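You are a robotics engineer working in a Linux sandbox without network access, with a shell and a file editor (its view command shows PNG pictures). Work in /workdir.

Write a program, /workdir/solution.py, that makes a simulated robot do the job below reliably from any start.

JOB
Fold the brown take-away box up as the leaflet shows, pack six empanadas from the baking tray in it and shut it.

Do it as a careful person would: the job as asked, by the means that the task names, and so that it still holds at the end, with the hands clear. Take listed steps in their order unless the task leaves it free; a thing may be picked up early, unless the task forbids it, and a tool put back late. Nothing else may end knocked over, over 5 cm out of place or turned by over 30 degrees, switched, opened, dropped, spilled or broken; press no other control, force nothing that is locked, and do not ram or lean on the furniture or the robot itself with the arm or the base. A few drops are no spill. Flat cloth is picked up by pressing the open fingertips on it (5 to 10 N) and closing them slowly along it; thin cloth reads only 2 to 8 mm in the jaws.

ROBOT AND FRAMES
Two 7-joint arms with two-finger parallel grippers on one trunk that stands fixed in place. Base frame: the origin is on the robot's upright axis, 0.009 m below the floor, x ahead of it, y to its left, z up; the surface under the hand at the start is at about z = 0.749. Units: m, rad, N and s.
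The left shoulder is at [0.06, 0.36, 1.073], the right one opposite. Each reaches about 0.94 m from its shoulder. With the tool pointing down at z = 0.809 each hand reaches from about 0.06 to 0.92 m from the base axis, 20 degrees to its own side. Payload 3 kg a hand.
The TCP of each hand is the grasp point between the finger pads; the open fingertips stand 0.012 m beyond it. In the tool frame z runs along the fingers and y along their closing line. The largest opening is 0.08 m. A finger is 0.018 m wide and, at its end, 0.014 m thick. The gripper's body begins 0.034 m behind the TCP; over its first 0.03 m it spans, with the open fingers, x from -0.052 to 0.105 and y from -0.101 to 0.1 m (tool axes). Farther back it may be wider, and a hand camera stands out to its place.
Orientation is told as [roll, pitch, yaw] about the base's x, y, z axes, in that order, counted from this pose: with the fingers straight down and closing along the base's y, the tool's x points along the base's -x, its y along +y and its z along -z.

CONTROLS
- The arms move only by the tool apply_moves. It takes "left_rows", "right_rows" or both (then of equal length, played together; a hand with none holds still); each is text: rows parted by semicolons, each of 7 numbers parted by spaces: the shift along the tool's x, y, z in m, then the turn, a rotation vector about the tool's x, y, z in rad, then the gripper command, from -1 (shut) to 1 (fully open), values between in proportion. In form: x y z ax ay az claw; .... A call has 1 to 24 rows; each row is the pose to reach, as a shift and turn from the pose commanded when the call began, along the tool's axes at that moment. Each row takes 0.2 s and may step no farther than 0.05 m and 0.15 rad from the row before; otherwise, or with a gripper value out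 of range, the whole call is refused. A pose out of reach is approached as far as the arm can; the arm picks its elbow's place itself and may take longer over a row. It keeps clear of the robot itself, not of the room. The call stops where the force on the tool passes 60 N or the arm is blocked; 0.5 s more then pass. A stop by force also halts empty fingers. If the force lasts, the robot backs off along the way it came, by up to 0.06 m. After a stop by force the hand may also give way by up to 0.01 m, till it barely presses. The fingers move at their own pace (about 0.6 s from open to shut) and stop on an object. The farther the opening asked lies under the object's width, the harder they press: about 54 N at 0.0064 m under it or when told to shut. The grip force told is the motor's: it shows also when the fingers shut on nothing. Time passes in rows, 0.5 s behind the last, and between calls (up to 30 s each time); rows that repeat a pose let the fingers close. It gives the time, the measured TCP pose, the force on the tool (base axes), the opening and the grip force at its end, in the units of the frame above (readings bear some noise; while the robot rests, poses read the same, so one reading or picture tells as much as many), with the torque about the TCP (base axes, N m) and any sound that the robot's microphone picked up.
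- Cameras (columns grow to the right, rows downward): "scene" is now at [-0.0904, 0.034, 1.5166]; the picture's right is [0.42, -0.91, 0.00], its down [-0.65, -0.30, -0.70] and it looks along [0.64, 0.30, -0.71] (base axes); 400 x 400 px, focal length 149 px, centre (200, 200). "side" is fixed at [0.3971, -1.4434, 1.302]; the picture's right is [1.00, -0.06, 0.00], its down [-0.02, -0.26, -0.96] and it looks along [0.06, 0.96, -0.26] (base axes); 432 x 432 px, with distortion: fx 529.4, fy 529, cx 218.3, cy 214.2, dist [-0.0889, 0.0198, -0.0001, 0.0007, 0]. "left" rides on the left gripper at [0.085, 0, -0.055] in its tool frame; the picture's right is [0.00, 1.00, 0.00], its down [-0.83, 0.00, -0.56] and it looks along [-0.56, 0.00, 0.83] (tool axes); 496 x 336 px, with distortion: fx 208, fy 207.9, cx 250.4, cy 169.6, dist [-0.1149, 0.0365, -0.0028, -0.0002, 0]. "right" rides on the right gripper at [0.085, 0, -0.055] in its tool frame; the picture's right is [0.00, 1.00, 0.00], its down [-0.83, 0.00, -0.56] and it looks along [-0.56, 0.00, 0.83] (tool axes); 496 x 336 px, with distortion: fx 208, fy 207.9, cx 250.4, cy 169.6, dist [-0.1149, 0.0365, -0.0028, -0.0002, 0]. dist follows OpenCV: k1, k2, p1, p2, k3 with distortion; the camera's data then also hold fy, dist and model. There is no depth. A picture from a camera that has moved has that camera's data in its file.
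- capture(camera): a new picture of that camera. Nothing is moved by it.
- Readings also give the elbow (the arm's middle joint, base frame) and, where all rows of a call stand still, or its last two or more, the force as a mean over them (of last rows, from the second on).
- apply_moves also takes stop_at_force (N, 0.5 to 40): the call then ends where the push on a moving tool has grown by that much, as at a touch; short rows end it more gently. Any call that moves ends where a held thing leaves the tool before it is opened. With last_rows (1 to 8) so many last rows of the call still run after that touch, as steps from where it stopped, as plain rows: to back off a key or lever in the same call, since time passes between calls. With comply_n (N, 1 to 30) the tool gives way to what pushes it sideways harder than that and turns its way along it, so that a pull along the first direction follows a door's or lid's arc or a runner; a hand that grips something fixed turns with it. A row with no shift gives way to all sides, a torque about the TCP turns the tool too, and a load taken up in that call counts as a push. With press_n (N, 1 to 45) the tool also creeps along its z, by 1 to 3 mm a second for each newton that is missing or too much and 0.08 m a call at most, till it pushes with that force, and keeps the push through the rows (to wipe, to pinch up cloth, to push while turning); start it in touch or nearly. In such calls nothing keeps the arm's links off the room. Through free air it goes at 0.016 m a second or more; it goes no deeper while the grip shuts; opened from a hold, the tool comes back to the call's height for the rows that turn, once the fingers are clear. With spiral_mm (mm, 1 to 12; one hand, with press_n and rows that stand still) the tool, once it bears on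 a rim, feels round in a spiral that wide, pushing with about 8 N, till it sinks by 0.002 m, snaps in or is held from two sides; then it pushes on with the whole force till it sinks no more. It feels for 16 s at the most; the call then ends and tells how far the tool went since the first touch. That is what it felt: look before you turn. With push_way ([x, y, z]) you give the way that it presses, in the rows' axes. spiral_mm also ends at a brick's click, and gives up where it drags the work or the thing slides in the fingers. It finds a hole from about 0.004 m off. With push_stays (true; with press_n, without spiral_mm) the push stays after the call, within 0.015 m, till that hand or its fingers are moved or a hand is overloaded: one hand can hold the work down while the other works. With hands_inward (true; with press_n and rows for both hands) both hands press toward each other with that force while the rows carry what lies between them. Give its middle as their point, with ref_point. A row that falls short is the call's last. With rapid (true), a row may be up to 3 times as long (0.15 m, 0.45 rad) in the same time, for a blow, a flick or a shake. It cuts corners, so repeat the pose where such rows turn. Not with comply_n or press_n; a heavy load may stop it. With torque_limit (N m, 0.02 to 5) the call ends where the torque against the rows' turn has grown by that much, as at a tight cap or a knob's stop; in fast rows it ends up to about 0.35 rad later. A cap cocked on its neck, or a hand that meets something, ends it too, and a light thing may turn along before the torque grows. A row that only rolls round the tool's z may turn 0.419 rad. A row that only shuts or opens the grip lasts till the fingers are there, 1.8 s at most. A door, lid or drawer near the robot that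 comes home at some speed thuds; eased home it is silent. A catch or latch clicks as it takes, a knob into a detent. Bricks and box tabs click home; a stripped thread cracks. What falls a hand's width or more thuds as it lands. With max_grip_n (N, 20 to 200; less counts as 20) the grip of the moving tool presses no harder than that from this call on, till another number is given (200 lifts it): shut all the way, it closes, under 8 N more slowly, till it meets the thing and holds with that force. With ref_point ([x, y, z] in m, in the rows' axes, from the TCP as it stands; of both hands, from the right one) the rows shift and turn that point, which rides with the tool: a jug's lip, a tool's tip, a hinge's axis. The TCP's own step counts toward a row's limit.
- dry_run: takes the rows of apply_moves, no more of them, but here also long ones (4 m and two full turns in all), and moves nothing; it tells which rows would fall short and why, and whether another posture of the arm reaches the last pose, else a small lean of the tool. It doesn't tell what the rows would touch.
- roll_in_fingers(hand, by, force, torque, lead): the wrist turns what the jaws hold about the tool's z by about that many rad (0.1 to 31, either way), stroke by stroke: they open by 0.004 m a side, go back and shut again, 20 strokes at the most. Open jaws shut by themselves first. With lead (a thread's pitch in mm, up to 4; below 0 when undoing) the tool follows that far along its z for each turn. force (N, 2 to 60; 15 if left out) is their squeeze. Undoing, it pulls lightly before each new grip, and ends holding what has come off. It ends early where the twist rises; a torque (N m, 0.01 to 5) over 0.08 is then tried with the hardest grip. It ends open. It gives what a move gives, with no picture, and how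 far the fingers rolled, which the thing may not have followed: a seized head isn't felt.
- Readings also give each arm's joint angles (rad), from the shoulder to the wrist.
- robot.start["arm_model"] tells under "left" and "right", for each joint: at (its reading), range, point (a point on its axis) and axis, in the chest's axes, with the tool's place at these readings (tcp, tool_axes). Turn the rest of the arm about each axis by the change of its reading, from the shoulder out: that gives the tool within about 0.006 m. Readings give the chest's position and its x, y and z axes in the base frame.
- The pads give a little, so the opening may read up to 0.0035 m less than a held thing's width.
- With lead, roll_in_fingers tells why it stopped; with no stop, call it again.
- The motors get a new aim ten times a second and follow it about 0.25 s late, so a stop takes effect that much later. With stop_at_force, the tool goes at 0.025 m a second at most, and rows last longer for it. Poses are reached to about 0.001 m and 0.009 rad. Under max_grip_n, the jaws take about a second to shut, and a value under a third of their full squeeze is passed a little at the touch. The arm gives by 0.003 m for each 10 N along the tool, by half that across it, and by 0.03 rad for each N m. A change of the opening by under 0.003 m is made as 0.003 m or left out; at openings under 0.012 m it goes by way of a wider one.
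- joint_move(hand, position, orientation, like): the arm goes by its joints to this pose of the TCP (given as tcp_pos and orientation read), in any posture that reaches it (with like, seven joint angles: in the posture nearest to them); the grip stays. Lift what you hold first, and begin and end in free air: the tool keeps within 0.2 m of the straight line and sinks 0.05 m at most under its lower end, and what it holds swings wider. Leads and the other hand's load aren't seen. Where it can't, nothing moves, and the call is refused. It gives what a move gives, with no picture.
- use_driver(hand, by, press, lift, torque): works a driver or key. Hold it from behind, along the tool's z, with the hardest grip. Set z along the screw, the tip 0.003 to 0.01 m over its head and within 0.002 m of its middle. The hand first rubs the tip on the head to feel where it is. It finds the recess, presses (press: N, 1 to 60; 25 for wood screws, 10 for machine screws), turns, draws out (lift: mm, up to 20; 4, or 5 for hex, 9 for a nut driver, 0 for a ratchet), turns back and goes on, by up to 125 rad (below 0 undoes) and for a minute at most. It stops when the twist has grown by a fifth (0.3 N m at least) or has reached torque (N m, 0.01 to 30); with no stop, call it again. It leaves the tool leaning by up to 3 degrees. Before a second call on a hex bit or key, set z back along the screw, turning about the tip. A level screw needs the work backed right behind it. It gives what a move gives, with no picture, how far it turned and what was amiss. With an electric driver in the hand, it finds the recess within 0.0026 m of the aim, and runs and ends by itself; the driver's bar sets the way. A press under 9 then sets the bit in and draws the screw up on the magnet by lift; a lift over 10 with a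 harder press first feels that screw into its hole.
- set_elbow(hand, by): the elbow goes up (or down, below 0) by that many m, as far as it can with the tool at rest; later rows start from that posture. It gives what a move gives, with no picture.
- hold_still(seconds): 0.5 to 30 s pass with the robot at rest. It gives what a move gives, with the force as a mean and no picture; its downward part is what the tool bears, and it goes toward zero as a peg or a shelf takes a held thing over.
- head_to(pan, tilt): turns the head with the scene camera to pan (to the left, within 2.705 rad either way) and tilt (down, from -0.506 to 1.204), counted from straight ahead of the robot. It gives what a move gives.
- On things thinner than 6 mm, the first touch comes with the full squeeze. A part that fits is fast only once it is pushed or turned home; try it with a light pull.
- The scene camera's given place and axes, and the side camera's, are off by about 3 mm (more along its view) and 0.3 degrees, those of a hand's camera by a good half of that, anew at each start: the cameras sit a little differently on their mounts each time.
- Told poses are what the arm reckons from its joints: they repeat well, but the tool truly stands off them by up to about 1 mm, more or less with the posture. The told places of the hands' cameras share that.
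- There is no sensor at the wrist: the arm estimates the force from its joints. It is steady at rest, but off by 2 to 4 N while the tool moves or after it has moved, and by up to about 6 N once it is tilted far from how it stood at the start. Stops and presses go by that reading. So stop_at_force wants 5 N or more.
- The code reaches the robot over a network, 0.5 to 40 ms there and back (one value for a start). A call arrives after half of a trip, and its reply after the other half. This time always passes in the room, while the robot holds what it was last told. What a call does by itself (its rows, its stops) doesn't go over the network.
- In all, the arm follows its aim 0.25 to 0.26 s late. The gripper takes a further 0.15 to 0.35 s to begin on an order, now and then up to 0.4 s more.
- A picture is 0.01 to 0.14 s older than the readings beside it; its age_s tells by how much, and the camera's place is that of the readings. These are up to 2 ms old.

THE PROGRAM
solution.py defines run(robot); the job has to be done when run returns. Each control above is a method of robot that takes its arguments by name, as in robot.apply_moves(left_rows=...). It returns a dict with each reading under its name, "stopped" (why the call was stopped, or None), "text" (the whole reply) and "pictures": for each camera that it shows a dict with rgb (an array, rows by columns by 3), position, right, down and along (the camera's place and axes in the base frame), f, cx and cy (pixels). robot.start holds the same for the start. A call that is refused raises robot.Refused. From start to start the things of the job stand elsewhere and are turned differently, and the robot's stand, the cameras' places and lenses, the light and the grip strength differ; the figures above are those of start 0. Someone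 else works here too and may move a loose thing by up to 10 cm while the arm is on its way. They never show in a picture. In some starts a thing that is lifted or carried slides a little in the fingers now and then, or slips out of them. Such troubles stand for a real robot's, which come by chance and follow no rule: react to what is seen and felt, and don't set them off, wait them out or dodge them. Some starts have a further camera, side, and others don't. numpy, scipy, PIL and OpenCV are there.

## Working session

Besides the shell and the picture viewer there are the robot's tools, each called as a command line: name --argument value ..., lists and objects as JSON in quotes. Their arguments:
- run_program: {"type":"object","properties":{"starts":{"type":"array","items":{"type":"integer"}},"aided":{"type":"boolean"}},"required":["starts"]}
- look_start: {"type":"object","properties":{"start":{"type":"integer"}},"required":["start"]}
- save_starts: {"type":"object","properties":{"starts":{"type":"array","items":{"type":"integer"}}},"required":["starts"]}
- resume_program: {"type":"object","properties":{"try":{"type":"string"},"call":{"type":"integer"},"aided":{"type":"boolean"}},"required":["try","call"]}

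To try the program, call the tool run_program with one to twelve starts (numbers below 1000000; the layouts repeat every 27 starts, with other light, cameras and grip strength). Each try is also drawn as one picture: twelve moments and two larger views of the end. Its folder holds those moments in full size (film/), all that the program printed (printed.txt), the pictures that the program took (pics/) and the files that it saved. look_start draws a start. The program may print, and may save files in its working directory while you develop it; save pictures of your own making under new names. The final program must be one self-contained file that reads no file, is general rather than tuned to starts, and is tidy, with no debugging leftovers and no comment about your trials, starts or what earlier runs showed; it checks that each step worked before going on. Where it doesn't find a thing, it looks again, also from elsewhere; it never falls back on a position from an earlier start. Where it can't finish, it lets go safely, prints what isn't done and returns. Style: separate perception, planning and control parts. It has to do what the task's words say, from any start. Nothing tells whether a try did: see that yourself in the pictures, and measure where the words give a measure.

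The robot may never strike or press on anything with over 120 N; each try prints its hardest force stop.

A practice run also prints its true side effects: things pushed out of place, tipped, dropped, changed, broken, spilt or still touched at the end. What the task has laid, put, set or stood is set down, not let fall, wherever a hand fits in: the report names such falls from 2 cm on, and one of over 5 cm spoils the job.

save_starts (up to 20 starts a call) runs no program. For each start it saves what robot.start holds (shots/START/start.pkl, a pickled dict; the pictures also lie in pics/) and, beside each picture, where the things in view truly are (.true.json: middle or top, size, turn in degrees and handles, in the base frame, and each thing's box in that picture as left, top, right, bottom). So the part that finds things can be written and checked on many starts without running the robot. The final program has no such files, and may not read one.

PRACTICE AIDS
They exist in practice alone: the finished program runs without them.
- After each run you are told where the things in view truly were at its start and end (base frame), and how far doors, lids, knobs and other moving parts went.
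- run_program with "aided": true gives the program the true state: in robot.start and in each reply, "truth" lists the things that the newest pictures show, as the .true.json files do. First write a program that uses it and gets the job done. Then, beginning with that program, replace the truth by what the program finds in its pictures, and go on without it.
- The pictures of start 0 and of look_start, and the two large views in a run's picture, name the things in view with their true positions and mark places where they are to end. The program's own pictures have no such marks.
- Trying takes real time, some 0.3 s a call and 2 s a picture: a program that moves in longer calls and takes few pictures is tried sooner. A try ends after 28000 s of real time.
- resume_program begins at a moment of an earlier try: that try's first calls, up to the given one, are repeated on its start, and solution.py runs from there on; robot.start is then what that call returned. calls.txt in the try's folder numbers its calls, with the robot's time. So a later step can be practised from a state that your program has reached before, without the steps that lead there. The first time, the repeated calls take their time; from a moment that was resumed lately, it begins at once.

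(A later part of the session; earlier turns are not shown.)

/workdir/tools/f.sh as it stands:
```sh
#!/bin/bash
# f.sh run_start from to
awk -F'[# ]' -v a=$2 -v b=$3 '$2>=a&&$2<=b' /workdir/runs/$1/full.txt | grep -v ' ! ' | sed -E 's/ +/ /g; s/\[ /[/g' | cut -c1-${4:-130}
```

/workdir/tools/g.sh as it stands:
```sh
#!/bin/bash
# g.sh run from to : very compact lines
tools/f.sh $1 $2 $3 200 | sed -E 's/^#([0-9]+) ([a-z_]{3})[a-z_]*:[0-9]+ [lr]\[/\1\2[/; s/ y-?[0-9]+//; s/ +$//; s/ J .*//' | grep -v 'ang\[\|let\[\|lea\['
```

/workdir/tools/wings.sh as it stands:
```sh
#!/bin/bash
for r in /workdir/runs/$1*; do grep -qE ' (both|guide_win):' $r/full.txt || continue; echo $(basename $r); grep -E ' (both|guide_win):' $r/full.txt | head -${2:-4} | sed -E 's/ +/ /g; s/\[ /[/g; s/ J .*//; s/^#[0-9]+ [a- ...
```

run_program --starts '[3,12,26,1,2,4]' --aided true

```text
start 3: the program ran to its end; ended at 1916 s after 1231 calls; force stops 0; side effects: none; picture: runs/079_start3/film.png
truly, at the start (base frame, m): brown take-away box middle [0.494, -0.052, 0.744], turned 164.0 degrees; empanada middle [0.623, 0.419, 0.758], turned -17.0 degrees; brown take-away box inside top [0.494, -0.053, 0.745], turned 164.0 degrees; empanada middle [0.726, 0.382, 0.758], turned -22.0 degrees; empanada middle [0.519, 0.455, 0.758], turned -21.0 degrees; empanada middle [0.7, 0.308, 0.758], turned -15.0 degrees; empanada middle [0.493, 0.381, 0.758], turned -16.0 degrees; empanada middle [0.596, 0.345, 0.758], turned -24.0 degrees; brown take-away box left side middle [0.622, -0.088, 0.744], turned to 0.0 degrees (shut 90.0, open 0.0); brown take-away box left front ear middle [0.657, 0.039, 0.744], turned to -0.0 degrees (shut 90.0, open 0.0); brown take-away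 box front wall middle [0.53, 0.075, 0.744], turned to -0.0 degrees (shut 90.0, open 0.0); box leaflet middle [0.771, -0.163, 0.875], turned -93.0 degrees; brown take-away box wall top middle [0.538, 0.103, 0.744], turned to -0.0 degrees (shut 90.0, open 0.0); brown take-away box inner wall middle [0.546, 0.131, 0.744], turned to 0.0 degrees (shut 90.0, open 0.0); baking tray middle [0.61, 0.382, 0.747], turned 71.0 degrees; brown take-away box left back ear middle [0.586, -0.214, 0.744], turned to 0.0 degrees (shut 90.0, open 0.0)
truly, at the end (base frame, m): brown take-away box middle [0.421, -0.159, 0.744], turned -173.0 degrees; empanada middle [0.475, -0.221, 0.756], turned 5.0 degrees; brown take-away box inside top [0.421, -0.161, 0.745], turned -173.0 degrees; empanada middle [0.465, -0.09, 0.756], turned 7.0 degrees; empanada middle [0.471, -0.158, 0.756], turned 8.0 degrees; empanada middle [0.381, -0.234, 0.756], turned 6.0 degrees; empanada middle [0.367, -0.103, 0.756], turned 7.0 degrees; empanada middle [0.37, -0.167, 0.756], turned 8.0 degrees; brown take-away box wall top middle [0.409, -0.057, 0.797], turned to 82.9 degrees (shut 90.0, open 0.0); brown take-away box right front ear middle [0.332, -0.066, 0.77], turned to 89.6 degrees (shut 90.0, open 0.0); brown take-away box front wall middle [0.409, -0.054, 0.77], turned to 89.5 degrees (shut 90.0, open 0.0); brown take-away box inner wall middle [0.409, -0.06, 0.771], turned to 96.2 degrees (shut 90.0, open 0.0); brown take-away box lid flap middle [0.41, -0.063, 0.768], turned to 89.0 degrees (shut 90.0, open 0.0); brown take-away box back wall middle [0.433, -0.264, 0.77], turned to 90.4 degrees (shut 90.0, open 0.0); brown take-away box left back ear middle [0.51, -0.252, 0.77], turned to 90.0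 degrees (shut 90.0, open 0.0); brown take-away box right back ear middle [0.355, -0.27, 0.77], turned to 90.0 degrees (shut 90.0, open 0.0)
truly, parts that move: brown take-away box left side turns from 90 (shut) to 0 (open) degrees: 0 at the start, 0 to 136.8 on the way, 89.4 at the end; brown take-away box left front ear turns from 90 (shut) to 0 (open) degrees: -0 at the start, -2.4 to 152.7 on the way, 89.6 at the end; brown take-away box front wall turns from 90 (shut) to 0 (open) degrees: -0 at the start, -0.1 to 92.1 on the way, 89.5 at the end; brown take-away box wall top turns from 90 (shut) to 0 (open) degrees: -0 at the start, -1.1 to 84.7 on the way, 82.9 at the end; brown take-away box inner wall turns from 90 (shut) to 0 (open) degrees: 0 at the start, 0 to 126.8 on the way, 96.2 at the end; brown take-away box left back ear turns from 90 (shut) to 0 (open) degrees: 0 at the start, -2.4 to 154.3 on the way, 90 at the end; brown take-away box right back ear turns from 90 (shut) to 0 (open) degrees: 0 at the start, -2.4 to 154.6 on the way, 90 at the end; brown take-away box right lid wing turns from 90 (shut) to 0 (open) degrees: 0 at the start, 0 to 102.6 on the way, 88 at the end

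start 12: the program ran to its end; ended at 2293 s after 1623 calls; force stops 0; side effects: none; picture: runs/079_start12/film.png
truly, at the start (base frame, m): brown take-away box middle [0.526, -0.425, 0.75], turned 136.0 degrees; empanada middle [0.8, -0.093, 0.764], turned -136.0 degrees; brown take-away box inside top [0.525, -0.426, 0.751], turned 136.0 degrees; empanada middle [0.819, 0.036, 0.764], turned -135.0 degrees; empanada middle [0.744, -0.032, 0.764], turned -143.0 degrees; empanada middle [0.67, -0.1, 0.764], turned -134.0 degrees; empanada middle [0.874, -0.025, 0.764], turned -140.0 degrees; empanada middle [0.725, -0.161, 0.764], turned -141.0 degrees; brown take-away box right side middle [0.43, -0.333, 0.75], turned to 0.0 degrees (shut 90.0, open 0.0); brown take-away box front wall middle [0.617, -0.33, 0.75], turned to -0.0 degrees (shut 90.0, open 0.0); brown take-away box right front ear middle [0.522, -0.238, 0.75], turned to -0.0 degrees (shut 90.0, open 0.0); brown take-away box wall top middle [0.637, -0.309, 0.75], turned to -0.0 degrees (shut 90.0, open 0.0); brown take-away box inner wall middle [0.657, -0.288, 0.75], turned to -0.0 degrees (shut 90.0, open 0.0); brown take-away box back wall middle [0.434, -0.52, 0.75], turned to -0.0 degrees (shut 90.0, open 0.0); brown take-away box left side middle [0.621, -0.517, 0.75], turned to 0.0 degrees (shut 90.0, open 0.0); brown take-away box right back ear middle [0.339, -0.428, 0.75], turned to 0.0 degrees (shut 90.0, open 0.0)
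truly, at the end (base frame, m): brown take-away box middle [0.466, -0.288, 0.75], turned 169.0 degrees; empanada middle [0.502, -0.368, 0.762], turned 172.0 degrees; brown take-away box inside top [0.466, -0.289, 0.751], turned 169.0 degrees; empanada middle [0.53, -0.244, 0.762], turned 172.0 degrees; empanada middle [0.516, -0.303, 0.762], turned 169.0 degrees; empanada middle [0.411, -0.347, 0.762], turned 167.0 degrees; empanada middle [0.438, -0.222, 0.762], turned 171.0 degrees; empanada middle [0.905, -0.013, 0.764], turned -145.0 degrees; brown take-away box left front ear middle [0.562, -0.201, 0.776], turned to 89.6 degrees (shut 90.0, open 0.0); brown take-away box wall top middle [0.486, -0.187, 0.803], turned to 81.7 degrees (shut 90.0, open 0.0); baking tray middle [0.794, -0.052, 0.753], turned -47.0 degrees; brown take-away box front wall middle [0.487, -0.184, 0.776], turned to 89.5 degrees (shut 90.0, open 0.0); brown take-away box inner wall middle [0.485, -0.19, 0.777], turned to 97.4 degrees (shut 90.0, open 0.0); brown take-away box left side middle [0.571, -0.308, 0.776], turned to 89.3 degrees (shut 90.0, open 0.0); brown take-away box right front ear middle [0.41, -0.172, 0.776], turned to 89.6 degrees (shut 90.0, open 0.0); brown take-away box left back ear middle [0.523, -0.404, 0.776], turned to 87.8 degrees (shut 90.0, open 0.0)
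truly, parts that move: brown take-away box right side turns from 90 (shut) to 0 (open) degrees: 0 at the start, 0 to 139.3 on the way, 88.8 at the end; brown take-away box front wall turns from 90 (shut) to 0 (open) degrees: -0 at the start, -0.1 to 90.9 on the way, 89.5 at the end; brown take-away box right front ear turns from 90 (shut) to 0 (open) degrees: -0 at the start, -7 to 151.7 on the way, 89.6 at the end; brown take-away box wall top turns from 90 (shut) to 0 (open) degrees: -0 at the start, -0.4 to 83.5 on the way, 81.7 at the end; brown take-away box inner wall turns from 90 (shut) to 0 (open) degrees: -0 at the start, -0 to 131.5 on the way, 97.4 at the end; brown take-away box back wall turns from 90 (shut) to 0 (open) degrees: -0 at the start, -0.8 to 0.3 on the way, 0 at the end; brown take-away box left side turns from 90 (shut) to 0 (open) degrees: 0 at the start, 0 to 135.8 on the way, 89.3 at the end; brown take-away box right back ear turns from 90 (shut) to 0 (open) degrees: 0 at the start, -6.9 to 153.6 on the way, 87.9 at the end

start 26: the program ran to its end; ended at 2251 s after 1396 calls; force stops 0; side effects: order box lid is still touched; picture: runs/079_start26/film.png
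truly, at the start (base frame, m): brown take-away box middle [0.566, 0.131, 0.748], turned 173.0 degrees; empanada middle [0.351, 0.559, 0.761], turned 26.0 degrees; brown take-away box inside top [0.566, 0.13, 0.749], turned 173.0 degrees; empanada middle [0.485, 0.543, 0.761], turned 23.0 degrees; empanada middle [0.448, 0.612, 0.761], turned 30.0 degrees; empanada middle [0.546, 0.664, 0.761], turned 25.0 degrees; empanada middle [0.387, 0.491, 0.761], turned 31.0 degrees; empanada middle [0.582, 0.595, 0.761], turned 32.0 degrees; baking tray middle [0.466, 0.578, 0.751], turned 118.0 degrees; brown take-away box right back ear middle [0.419, 0.017, 0.748], turned to 0.0 degrees (shut 90.0, open 0.0); brown take-away box right side middle [0.435, 0.148, 0.748], turned to 0.0 degrees (shut 90.0, open 0.0); brown take-away box back wall middle [0.55, 0.0, 0.748], turned to -0.0 degrees (shut 90.0, open 0.0); brown take-away box right front ear middle [0.451, 0.279, 0.748], turned to -0.0 degrees (shut 90.0, open 0.0); brown take-away box right lid wing middle [0.411, -0.115, 0.748], turned to 0.0 degrees (shut 90.0, open 0.0); brown take-away box inner wall middle [0.59, 0.32, 0.748], turned to -0.0 degrees (shut 90.0, open 0.0); brown take-away box lid middle [0.534, -0.126, 0.748], turned to 0.0 degrees (shut 90.0, open 0.0)
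truly, at the end (base frame, m): brown take-away box middle [0.534, 0.197, 0.748], turned 141.0 degrees; empanada middle [0.517, 0.107, 0.76], turned -33.0 degrees; brown take-away box inside top [0.533, 0.196, 0.749], turned 141.0 degrees; empanada middle [0.62, 0.21, 0.76], turned -33.0 degrees; empanada middle [0.579, 0.156, 0.76], turned -36.0 degrees; empanada middle [0.444, 0.167, 0.76], turned -36.0 degrees; empanada middle [0.535, 0.271, 0.76], turned -35.0 degrees; empanada middle [0.491, 0.214, 0.76], turned -32.0 degrees; brown take-away box left lid wing middle [0.593, 0.092, 0.887], turned to 63.3 degrees (shut 90.0, open 0.0); brown take-away box right lid wing middle [0.417, 0.232, 0.887], turned to 58.5 degrees (shut 90.0, open 0.0); brown take-away box lid middle [0.494, 0.147, 0.891], turned to 28.1 degrees (shut 90.0, open 0.0); brown take-away box lid flap middle [0.534, 0.198, 0.975], turned to 85.1 degrees (shut 90.0, open 0.0); brown take-away box left side middle [0.617, 0.13, 0.774], turned to 89.5 degrees (shut 90.0, open 0.0); brown take-away box left back ear middle [0.53, 0.068, 0.774], turned to 89.5 degrees (shut 90.0, open 0.0); brown take-away box right back ear middle [0.409, 0.165, 0.774], turned to 89.8 degrees (shut 90.0, open 0.0); brown take-away box back wall middle [0.467, 0.114, 0.774], turned to 87.7 degrees (shut 90.0, open 0.0)
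truly, parts that move: brown take-away box right back ear turns from 90 (shut) to 0 (open) degrees: 0 at the start, -5.4 to 154.9 on the way, 89.8 at the end; brown take-away box right side turns from 90 (shut) to 0 (open) degrees: 0 at the start, 0 to 138.5 on the way, 89.9 at the end; brown take-away box back wall turns from 90 (shut) to 0 (open) degrees: -0 at the start, -1.4 to 90.5 on the way, 87.7 at the end; brown take-away box right front ear turns from 90 (shut) to 0 (open) degrees: -0 at the start, -5.4 to 154.4 on the way, 89.6 at the end; brown take-away box right lid wing turns from 90 (shut) to 0 (open) degrees: 0 at the start, 0 to 102.2 on the way, 58.5 at the end; brown take-away box inner wall turns from 90 (shut) to 0 (open) degrees: -0 at the start, -0 to 127.4 on the way, 96.8 at the end; brown take-away box lid turns from 90 (shut) to 0 (open) degrees: 0 at the start, -2.3 to 36.6 on the way, 28.1 at the end; brown take-away box lid flap turns from 90 (shut) to 0 (open) degrees: 0 at the start, 0 to 152.1 on the way, 85.1 at the end

start 1: the program ran to its end; ended at 1020 s after 655 calls; force stops 2, the hardest at 65 N; side effects: none; picture: runs/079_start1/film.png
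truly, at the start (base frame, m): brown take-away box middle [0.662, 0.118, 0.751], turned 157.0 degrees; empanada middle [0.708, 0.47, 0.764], turned -20.0 degrees; brown take-away box inside top [0.661, 0.116, 0.752], turned 157.0 degrees; empanada middle [0.493, 0.456, 0.764], turned -14.0 degrees; empanada middle [0.685, 0.397, 0.764], turned -13.0 degrees; empanada middle [0.516, 0.529, 0.764], turned -19.0 degrees; empanada middle [0.589, 0.427, 0.764], turned -22.0 degrees; empanada middle [0.612, 0.499, 0.764], turned -15.0 degrees; brown take-away box right back ear middle [0.489, 0.047, 0.751], turned to 0.0 degrees (shut 90.0, open 0.0); brown take-away box right lid wing middle [0.447, -0.078, 0.751], turned to 0.0 degrees (shut 90.0, open 0.0); brown take-away box back wall middle [0.611, -0.004, 0.751], turned to -0.0 degrees (shut 90.0, open 0.0); brown take-away box lid middle [0.562, -0.122, 0.751], turned to 0.0 degrees (shut 90.0, open 0.0); brown take-away box right side middle [0.539, 0.169, 0.751], turned to 0.0 degrees (shut 90.0, open 0.0); baking tray middle [0.601, 0.463, 0.754], turned 73.0 degrees; brown take-away box right front ear middle [0.59, 0.291, 0.751], turned to -0.0 degrees (shut 90.0, open 0.0); brown take-away box lid flap middle [0.515, -0.236, 0.751], turned to 0.0 degrees (shut 90.0, open 0.0)
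truly, at the end (base frame, m): brown take-away box middle [0.55, -0.026, 0.751], turned -160.0 degrees; empanada middle [0.708, 0.47, 0.764], turned -20.0 degrees; brown take-away box inside top [0.551, -0.028, 0.752], turned -160.0 degrees; empanada middle [0.493, 0.456, 0.764], turned -14.0 degrees; empanada middle [0.685, 0.397, 0.764], turned -13.0 degrees; empanada middle [0.516, 0.529, 0.764], turned -19.0 degrees; empanada middle [0.589, 0.427, 0.764], turned -22.0 degrees; empanada middle [0.612, 0.499, 0.764], turned -15.0 degrees; brown take-away box inner wall middle [0.512, 0.081, 0.808], turned to 68.7 degrees (shut 90.0, open 0.0); brown take-away box wall top middle [0.504, 0.103, 0.795], turned to 35.1 degrees (shut 90.0, open 0.0); brown take-away box front wall middle [0.51, 0.088, 0.772], turned to 52.3 degrees (shut 90.0, open 0.0); brown take-away box right front ear middle [0.44, 0.045, 0.78], turned to 87.5 degrees (shut 90.0, open 0.0); brown take-away box left front ear middle [0.592, 0.099, 0.781], turned to 87.3 degrees (shut 90.0, open 0.0); brown take-away box back wall middle [0.595, -0.151, 0.751], turned to -0.0 degrees (shut 90.0, open 0.0); brown take-away box left back ear middle [0.662, -0.097, 0.781], turned to 88.2 degrees (shut 90.0, open 0.0); brown take-away box right back ear middle [0.509, -0.151, 0.78], turned to 88.8 degrees (shut 90.0, open 0.0)
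truly, parts that move: brown take-away box right back ear turns from 90 (shut) to 0 (open) degrees: 0 at the start, -12.5 to 153.3 on the way, 88.8 at the end; brown take-away box right lid wing turns from 90 (shut) to 0 (open) degrees: 0 at the start, 0 to 0.1 on the way, 0.1 at the end; brown take-away box back wall turns from 90 (shut) to 0 (open) degrees: -0 at the start, -0.7 to 0.4 on the way, -0 at the end; brown take-away box lid turns from 90 (shut) to 0 (open) degrees: 0 at the start, 0 to 1.2 on the way, 0 at the end; brown take-away box right side turns from 90 (shut) to 0 (open) degrees: 0 at the start, 0 to 142 on the way, 83.1 at the end; brown take-away box right front ear turns from 90 (shut) to 0 (open) degrees: -0 at the start, -12.5 to 153.3 on the way, 87.5 at the end; brown take-away box lid flap turns from 90 (shut) to 0 (open) degrees: 0 at the start, 0 to 0 on the way, 0 at the end; brown take-away box left lid wing turns from 90 (shut) to 0 (open) degrees: 0 at the start, 0 to 0.1 on the way, 0.1 at the end

start 2: the program ran to its end; ended at 2121 s after 1671 calls; force stops 0; side effects: none; picture: runs/079_start2/film.png
truly, at the start (base frame, m): brown take-away box middle [0.598, 0.103, 0.738], turned 164.0 degrees; empanada middle [0.689, 0.407, 0.753], turned 152.0 degrees; brown take-away box inside top [0.597, 0.101, 0.739], turned 164.0 degrees; empanada middle [0.505, 0.496, 0.753], turned 151.0 degrees; empanada middle [0.722, 0.476, 0.753], turned 157.0 degrees; empanada middle [0.63, 0.52, 0.753], turned 149.0 degrees; empanada middle [0.538, 0.565, 0.753], turned 158.0 degrees; empanada middle [0.597, 0.452, 0.753], turned 156.0 degrees; brown take-away box right side middle [0.47, 0.14, 0.738], turned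 to 0.0 degrees (shut 90.0, open 0.0); brown take-away box right back ear middle [0.434, 0.013, 0.738], turned to 0.0 degrees (shut 90.0, open 0.0); brown take-away box back wall middle [0.561, -0.024, 0.738], turned to -0.0 degrees (shut 90.0, open 0.0); brown take-away box right front ear middle [0.507, 0.266, 0.738], turned to -0.0 degrees (shut 90.0, open 0.0); brown take-away box front wall middle [0.635, 0.23, 0.738], turned to -0.0 degrees (shut 90.0, open 0.0); brown take-away box wall top middle [0.643, 0.258, 0.738], turned to -0.0 degrees (shut 90.0, open 0.0); brown take-away box left side middle [0.725, 0.066, 0.738], turned to 0.0 degrees (shut 90.0, open 0.0); baking tray middle [0.613, 0.486, 0.741], turned -116.0 degrees
truly, at the end (base frame, m): brown take-away box middle [0.502, 0.064, 0.738], turned 173.0 degrees; empanada middle [0.543, -0.009, 0.751], turned 169.0 degrees; brown take-away box inside top [0.502, 0.063, 0.739], turned 173.0 degrees; empanada middle [0.555, 0.121, 0.751], turned 173.0 degrees; empanada middle [0.545, 0.056, 0.751], turned 173.0 degrees; empanada middle [0.442, 0.003, 0.751], turned 174.0 degrees; empanada middle [0.46, 0.131, 0.751], turned 178.0 degrees; empanada middle [0.45, 0.069, 0.751], turned 174.0 degrees; brown take-away box wall top middle [0.515, 0.166, 0.791], turned to 82.1 degrees (shut 90.0, open 0.0); brown take-away box right front ear middle [0.439, 0.176, 0.764], turned to 89.6 degrees (shut 90.0, open 0.0); brown take-away box front wall middle [0.516, 0.169, 0.764], turned to 89.5 degrees (shut 90.0, open 0.0); brown take-away box inner wall middle [0.515, 0.163, 0.765], turned to 97.0 degrees (shut 90.0, open 0.0); brown take-away box lid flap middle [0.514, 0.16, 0.762], turned to 89.2 degrees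 (shut 90.0, open 0.0); brown take-away box lid middle [0.502, 0.06, 0.787], turned to 91.2 degrees (shut 90.0, open 0.0); brown take-away box right back ear middle [0.412, -0.028, 0.764], turned to 90.0 degrees (shut 90.0, open 0.0); brown take-away box back wall middle [0.489, -0.04, 0.764], turned to 90.5 degrees (shut 90.0, open 0.0)
truly, parts that move: brown take-away box right side turns from 90 (shut) to 0 (open) degrees: 0 at the start, 0 to 139.6 on the way, 89.9 at the end; brown take-away box right back ear turns from 90 (shut) to 0 (open) degrees: 0 at the start, -7.5 to 153.3 on the way, 90 at the end; brown take-away box back wall turns from 90 (shut) to 0 (open) degrees: -0 at the start, -0.8 to 90.5 on the way, 90.5 at the end; brown take-away box right front ear turns from 90 (shut) to 0 (open) degrees: -0 at the start, -7.5 to 153.3 on the way, 89.6 at the end; brown take-away box front wall turns from 90 (shut) to 0 (open) degrees: -0 at the start, -0.1 to 90.8 on the way, 89.5 at the end; brown take-away box wall top turns from 90 (shut) to 0 (open) degrees: -0 at the start, -2.4 to 84 on the way, 82.1 at the end; brown take-away box left side turns from 90 (shut) to 0 (open) degrees: 0 at the start, 0 to 139.8 on the way, 89.3 at the end; brown take-away box right lid wing turns from 90 (shut) to 0 (open) degrees: 0 at the start, 0 to 98.5 on the way, 88.1 at the end

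start 4: the program ran to its end; ended at 1775 s after 1176 calls; force stops 0; side effects: none; picture: runs/079_start4/film.png
truly, at the start (base frame, m): brown take-away box middle [0.537, -0.146, 0.75], turned 171.0 degrees; empanada middle [0.491, 0.255, 0.763], turned 145.0 degrees; brown take-away box inside top [0.536, -0.147, 0.751], turned 171.0 degrees; empanada middle [0.623, 0.27, 0.763], turned 143.0 degrees; empanada middle [0.711, 0.215, 0.763], turned 151.0 degrees; empanada middle [0.58, 0.2, 0.763], turned 150.0 degrees; empanada middle [0.668, 0.146, 0.763], turned 146.0 degrees; empanada middle [0.534, 0.324, 0.763], turned 152.0 degrees; baking tray middle [0.601, 0.235, 0.753], turned -122.0 degrees; brown take-away box left side middle [0.668, -0.167, 0.75], turned to 0.0 degrees (shut 90.0, open 0.0); box leaflet middle [0.829, -0.309, 0.881], turned -101.0 degrees; brown take-away box left back ear middle [0.646, -0.297, 0.75], turned to 0.0 degrees (shut 90.0, open 0.0); brown take-away box back wall middle [0.516, -0.276, 0.75], turned to -0.0 degrees (shut 90.0, open 0.0); brown take-away box left front ear middle [0.688, -0.037, 0.75], turned to -0.0 degrees (shut 90.0, open 0.0); brown take-away box front wall middle [0.558, -0.015, 0.75], turned to -0.0 degrees (shut 90.0, open 0.0); brown take-away box wall top middle [0.562, 0.013, 0.75], turned to -0.0 degrees (shut 90.0, open 0.0)
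truly, at the end (base frame, m): brown take-away box middle [0.554, 0.081, 0.75], turned 159.0 degrees; empanada middle [0.575, -0.006, 0.762], turned 160.0 degrees; brown take-away box inside top [0.553, 0.079, 0.751], turned 159.0 degrees; empanada middle [0.625, 0.118, 0.762], turned 157.0 degrees; empanada middle [0.597, 0.049, 0.762], turned 156.0 degrees; empanada middle [0.483, 0.038, 0.762], turned 157.0 degrees; empanada middle [0.539, 0.161, 0.762], turned 157.0 degrees; empanada middle [0.504, 0.09, 0.762], turned 155.0 degrees; brown take-away box right front ear middle [0.519, 0.204, 0.776], turned to 89.6 degrees (shut 90.0, open 0.0); brown take-away box wall top middle [0.591, 0.177, 0.803], turned to 78.2 degrees (shut 90.0, open 0.0); brown take-away box right lid wing middle [0.457, 0.117, 0.78], turned to 88.0 degrees (shut 90.0, open 0.0); brown take-away box right side middle [0.454, 0.119, 0.776], turned to 89.3 degrees (shut 90.0, open 0.0); brown take-away box inner wall middle [0.59, 0.174, 0.778], turned to 100.9 degrees (shut 90.0, open 0.0); brown take-away box lid middle [0.552, 0.077, 0.801], turned to 90.5 degrees (shut 90.0, open 0.0); brown take-away box lid flap middle [0.589, 0.171, 0.777], turned to 89.9 degrees (shut 90.0, open 0.0); brown take-away box front wall middle [0.592, 0.179, 0.776], turned to 89.6 degrees (shut 90.0, open 0.0)
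truly, parts that move: brown take-away box left side turns from 90 (shut) to 0 (open) degrees: 0 at the start, 0 to 136 on the way, 89.3 at the end; brown take-away box left back ear turns from 90 (shut) to 0 (open) degrees: 0 at the start, -1 to 155.8 on the way, 90.1 at the end; brown take-away box back wall turns from 90 (shut) to 0 (open) degrees: -0 at the start, -0.7 to 90.5 on the way, 79.1 at the end; brown take-away box left front ear turns from 90 (shut) to 0 (open) degrees: -0 at the start, -1 to 152 on the way, 89.6 at the end; brown take-away box front wall turns from 90 (shut) to 0 (open) degrees: -0 at the start, -0.1 to 92.6 on the way, 89.6 at the end; brown take-away box wall top turns from 90 (shut) to 0 (open) degrees: -0 at the start, -2.4 to 84 on the way, 78.2 at the end; brown take-away box right back ear turns from 90 (shut) to 0 (open) degrees: 0 at the start, -3.7 to 154.7 on the way, 89.7 at the end; brown take-away box right lid wing turns from 90 (shut) to 0 (open) degrees: 0 at the start, 0 to 107.3 on the way, 88 at the end
```

```bash
cd /workdir && tools/l.sh 6 | cut -c1-520 | head -60; tools/wings.sh 079 3
```

```text
--- 079_start1
1.0000 d[ 0 -1 0] y-0  |#8side,-1 -1 6 25 41 82 |#157side,1 slid [ 0.55 -0.00] 19  0 -0 -0 -0 11 34 80 |#335ears,1 |#361ears,-1 |#387 1 13 31 68 |#497front~
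#602 SAY Trying again to lock the front wall: the tabs of the front wall did not click home 50 !#627:roll_inner_wall:65N
#627 SAY Trying again to lock the front wall: stopped in row 8 (left hand): the force on the tool passed its limit at 65 N (the readings are from aft !#653:roll_inner_wall:63N
#653 END stopped in row 8 (left hand): the force on the tool passed its limit at 63 N (the readings are from after the stop); the commanded pose is now the measured one |#655 end t1020 real1297
--- 079_start12
1.0000 d[-1 0 0] y0  |#8side,-1 -1 8 34 80 |#151side,1 slid [ 0.47 -0.31] -8  -2 -4 -5 -3 S+:6(12) 33
#348 look 0.82 d[-10  -3   0] y-0 S- 66(81) S+ 89(79) |#348ears,1
#350 look 0.85 d[-12   0   0] y-0
#356 look 0.86 d[-14  -3   0] y-0 slid [ 0.49 -0.26] 1  |#382ears,-1 |#409 slid [ 0.46 -0.32] -8  2 2 2 17 37 slid [ 0.46 -0.32] -8  36 75 |#620front~~ CLICK#662 92 |#666wing,-1 1 11 39 60 |#795wing,1
#797 look 0.98 d[-3 -5  0] y-0
#803 look 0.95 d[-3 -5  0] y0 slid [ 0.46 -0.31] -10  -1 W+:5(12) 12 43 55 |#949flap -1 -2 -0 -2 1 -0 -1 0 10 41
#1204 SAY Trying again to fold the flap of the lid up: a flap does not stay up 88 |#1217pack in0(1)+ in1(2)+ in2 in2+ in3+ in4~
#1341 pick False r0.87 W43.3 w43.0 g2.7 z10.7 in4+ in5 in5
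#1435 pick False r0.89 W43.5 w32.8 g0.1 z9.0 in5
#1446 pick False r0.91 W43.4 w79.7 g0.0 z72.0 in5
#1457 pick False r0.90 W43.5 w79.7 g0.0 z73.7 in5
#1464 SAY Trying again to pack the empanadas: only 5 empanadas are in the box in5 in5
#1491 pick False r0.90 W43.3 w79.7 g0.2 z70.0 in5
#1502 pick False r0.90 W43.1 w79.7 g0.1 z73.2 in5
#1513 pick False r0.90 W43.4 w79.7 g0.1 z71.2 in5
#1520 SAY Trying again to pack the empanadas: only 5 empanadas are in the box in5
#1592 pick False r0.90 W43.5 w33.3 g0.0 z8.7 in5
#1603 pick False r0.91 W43.4 w80.0 g0.1 z73.4 in5
#1614 pick False r0.91 W43.4 w80.0 g0.0 z73.4 in5
#1621 END only 5 empanadas are in the box |#1623 end t2293 real2303
--- 079_start2
1.0000 d[-1 -1 0] y0  |#8side,-1 -2 1 -2 -3 -1 0 0 -0 5 12
#300 SAY Trying again to fold a side up: a flap does not stay up 34
#332 look 0.82 d[5 1 0] y-1 S- 89(81) |#332side,1
#334 look 0.78 d[8 8 0] y-0
#340 look 0.74 d[11 13  0] y-0 slid [0.57 0.03] -4  2 3 2 5 10 36 71
#537 look 0.94 d[-5  8  0] y0 S+ 88(82) |#537ears,1 |#564ears,-1 |#591 2 1 1 6 19 34 69 |#806front~~~~~ CLICK#859~ 92 |#864wing,-1 slid [0.53 0.00] 3  2 2 2 4 13 39 56 |#1041wing,1 -2 -0 8 28 31 28 30 46 53 |#1266flap -2 1 10 25 fla:53(44)
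#1432 look 0.71 d[-1  7  0] y-0 fla 87(77) |#1432pack in0+ in1+ in2 in2+ in3+ in4+ in5 in5+ in6 |#1600lid 3 -4 bac:18(-0) -5
#1637 glance  0.75 d[-1  0  0] y1 45,159 90 56 88 87 77; 46,151 90 80 88 88 96;
#1669 around  0.93 d[ 5 -1  0] y0 W-:82(88) 88 46,151 90 91 88 88 90; |#1671 end t2120 real2351
--- 079_start26
1.0000 d[ 0 -2 0] y0  |#8side,-1 -2 -1 8 30
#170 look 0.77 d[6 8 0] y-1 S- 87(81) |#170side,1
#172 look 0.77 d[ 8 11  0] y-1
#178 look 0.73 d[10 13  0] y-0 slid [0.53 0.07 ] 4  4 13 36 81 |#322ears,1 |#348ears,-1 |#375 2 15 29 76 |#533front~~ CLICK#565 92 |#569wing,-1 1 10 37 58 |#704wing,1 -0 11 40 61 |#838flap -1 10 40 89 |#973pack in0+ in1~~+ in2 in2~~+ in3+ in4~+ in5 in5~~~
#1204 pick False r0.57 W44.0 w45.0 g2.1 z9.3 in5+ in6 |#1235lid 1 -1 bac:18(-0) -5
#1283 TROUBLE in tuck_wings the box turns away when its wings are pushed in
#1283 SAY Trying again to shut the lid: the box turns away when its wings are pushed in bac:14(36) lid:48(15) slid [0.49 0.13] -17  36 15
#1338 TROUBLE in tuck_wings the box turns away when its wings are pushed in
#1338 SAY Trying again to shut the lid: the box turns away when its wings are pushed in bac:4(34) lid:55(15) E++:80(90) slid [0.50 0.13] -19  34 15
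#1394 TROUBLE in tuck_wings the box turns away when its wings are pushed in
#1394 END the box turns away when its wings are pushed in |#1396 end t2251 real2620
--- 079_start3
1.0000 d[ 0 -1 1] y-0  |#8side,-1 0 13 33 80 |#141side,1 slid [0.45 0.03] 2  -1 11 35
#283 look 0.84 d[-8  4  1] y1 S- 69(80) S+ 88(80) |#283ears,1 |#310ears,-1 |#337 2 15 31 69 |#484front~~ CLICK#528 92 |#532wing,-1
#537 look 0.91 d[-2 -6  1] y0
#544 look 0.95 d[-1 -6  1] y0 slid [ 0.43 -0.18] 11  2 12 41 56 |#662wing,1
#664 look 0.96 d[-1 -8  1] y-0
#670 look 0.96 d[-2 -7  1] y-1 S- 78(89) slid [ 0.42 -0.16] 7  -1 11 42 57 |#793flap -1 -1 -1 -0 11 42 82 |#968pack in0+ in1~+ in2 in2+ in3~+ in4~+ in5 in5+ in6 |#1164lid 1 -2 bac:15(-0) -1
#1201 glance  0.78 d[-1 -1  1] y1 45,159 90 60 88 88 82; 44,158 90 80 88 88 96; 84 88 44,158 90 91 88 88 89; |#1231 end t1915 real2159
--- 079_start4
1.0000 d[ 0 1 -1] y0  |#8side,1 1 12 32 78 |#126side,-1 slid [ 0.55 -0.13] -11  -1 8 32 80 |#253ears,1 slid [ 0.51 -0.11 ] -2  |#289ears,-1 |#315 0 11 34 71 |#450front~ CLICK#491 91 |#495wing,1 slid [ 0.52 -0.05] -4  1 12 42 59 |#621wing,-1 slid [ 0.52 -0.05] -4  -1 8 39 61 |#742flap -0 10 40 89 |#863pack in0(1)~+ in1(2)+ in2(3) in2(3)+ in3(4)~+ in4(5)~+ in5 in5+ in6 |#1057lid slid [ 0.52 -0.04] -4  2 -2 bac:18(0) -5 51,152 90 35 62 64 83;
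#1107 glance  0.99 0.54 d[10 83 -1] y-15
#1109 TROUBLE in tuck_flap the box has slid away under the hand
079_start2
 F[-7 1 -2] d[0 3 0] y-0 W+=99 W-=98 E--=90; F[-5 -1 -1] d[1 8 0] y-0 W-=97 W+=103 lid=43; F[-5 0 0] d[1 10 0] y-1 W-=96 lid=56;
079_start26
 F[-5 0 0] d[6 17 0] y-8 W+=109 W-=75 E--=90; F[0 0 0] d[-1 21 0] y-7 W+=63 W-=58 lid=29; F[-4 0 0] d[7 21 0] y-7 W+=108 W-=76 lid=31;
079_start3
 F[-7 0 0] d[-1 0 1] y-0 W+=97 W-=99 E--=90; F[-3 -1 2] d[0 3 1] y2 W+=101 W-=100 lid=45; F[-4 -1 2] d[0 4 1] y2 W-=103 W+=100 lid=60;
079_start4
 F[-6 0 0] d[4 18 -1] y-3 W+=106 W-=90; F[-3 -1 5] d[7 34 -1] y-9 W+=109 W-=74 lid=38 E--=91 E+-=90 S-=89; F[-3 0 2] d[12 55 -1] y-13 W+=108 W-=74;
```

```bash
cd /workdir && tail -12 runs/079_start4/log.txt | cut -c1-160; tools/g.sh 079_start4 1140 1180 | cut -c1-130 | tail -28
```

```text
#1105 > wings spot51,152 bac=90 lid=35 W-=62 W+=64 fla=83
#1107 glance  0.99 0.54 d[10 83 -1] y-15
#1109 TROUBLE in tuck_flap the box has slid away under the hand
#1109 SAY Trying again to shut the lid: the box has slid away under the hand
#1120 around  0.87 d[ 0 -1 -1] y0
#1123 look 0.86 d[-1  0 -1] y-0 bac 39(80) lid 30(28) W- 86(49) W+ 87(51)
#1155 > wings spot57,159 bac=80 lid=55 W-=87 W+=87 fla=83
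#1165 > _flap spot48,153 bac=80 lid=80 W-=87 W+=87 fla=96
#1174 around  1.00 d[ 0  1 -1] y-0
#1176 look 1.00 d[ 0  1 -1] y-0 W- 86(88) W+ 88(88)
#1176 > check spot48,153 bac=80 lid=90 W-=88 W+=88 fla=90
#1176 == end t1774 real2126
1149gui[-111 -12 164] t-0.1 F[-5 -1 0] w80.1/80.0 g0 d[2 8 -1] W-=95 lid=53
1150gui[-111 7 130] t-0.1 F[-4 0 2] w80.1/80.0 g0 d[3 1 -1] lid=58
1151gui[-136 2 137] t-0.1 F[0 0 -1] w80.1/80.0 g0 d[4 5 -1] W+=87 W-=87 lid=56 S-=89
1152tuc[-161 2 137] t-0.1 F[1 0 0] w80.1/80.0 g0
1153tuc[-141 120 220] t-0.0 F[0 0 -1] w80.1/80.0 g0 d[5 7 -1]
1154unt[-141 120 220] t0.2 F[-1 -1 0] w80.1/0.0 g0 d[6 8 -1] lid=56 S+=89
1155tuc[98 15 145] t0.2 F[0 0 -1] w80.1/80.0 g0 d[9 10 -1] lid=55
#1155 > wings spot57,159 bac=80 lid=55 W-=87 W+=87 fla=83
1156tuc[0 229 199] t-0.5 F[-1 0 0] w80.1/80.0 g0
1158tuc[87 30 108] t0.0 F[2 -1 1] w80.1/80.0 g0 d[-2 5 -1] lid=72
1160tuc[25 140 85] t0.3 F[-1 0 0] w80.1/80.0 g0 d[0 5 -1]
1161tuc[25 106 85] t-0.1 F[1 2 0] w80.1/80.0 g0 d[0 4 -1] fla=110
1162tuc[26 107 77] t-0.1 F[1 0 1] w80.1/80.0 g0 d[0 -1 -1] fla=107 lid=79
1163tuc[25 175 122] t-0.1 F[1 -1 -1] w80.1/80.0 g0 d[0 0 -1] fla=96
1164tuc[1 250 199] t0.1 F[1 0 -1] w80.1/80.0 g0 d[1 0 -1]
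1165res[-129 169 271] t0.1 F[0 0 0] w80.1/80.0 g0 d[2 1 -1] lid=80
#1165 > _flap spot48,153 bac=80 lid=80 W-=87 W+=87 fla=96
1166pre[87 40 64] t0.0 F[2 -2 2] w80.1/80.0 g0 d[1 2 -1] W+=88 lid=90 fla=90
1167pre[87 40 64] t-0.0 F[2 -1 2] w80.1/0.0 g0
1168pre[87 39 97] t-0.1 F[1 -1 -3] w80.1/80.0 g0
1169pre[87 39 278] t-0.2 F[1 -2 -1] w80.1/80.0 g0
1170loo[-36 -284 309] t0.3 F[2 -1 -2] w80.1/80.0 g0 W-=88
1171unt[-36 -284 309] t0.0 F[2 -1 0] w80.1/0.0 g0
1172loo[-153 108 309] t0.1 F[0 0 0] w80.1/80.0 g0
#1174 around 1.00 d[0 1 -1]
#1176 look 1.00 d[0 1 -1] W- 86(88) W+ 88(88)
#1176 > check spot48,153 bac=80 lid=90 W-=88 W+=88 fla=90
#1176 == end t1774 real2126
```

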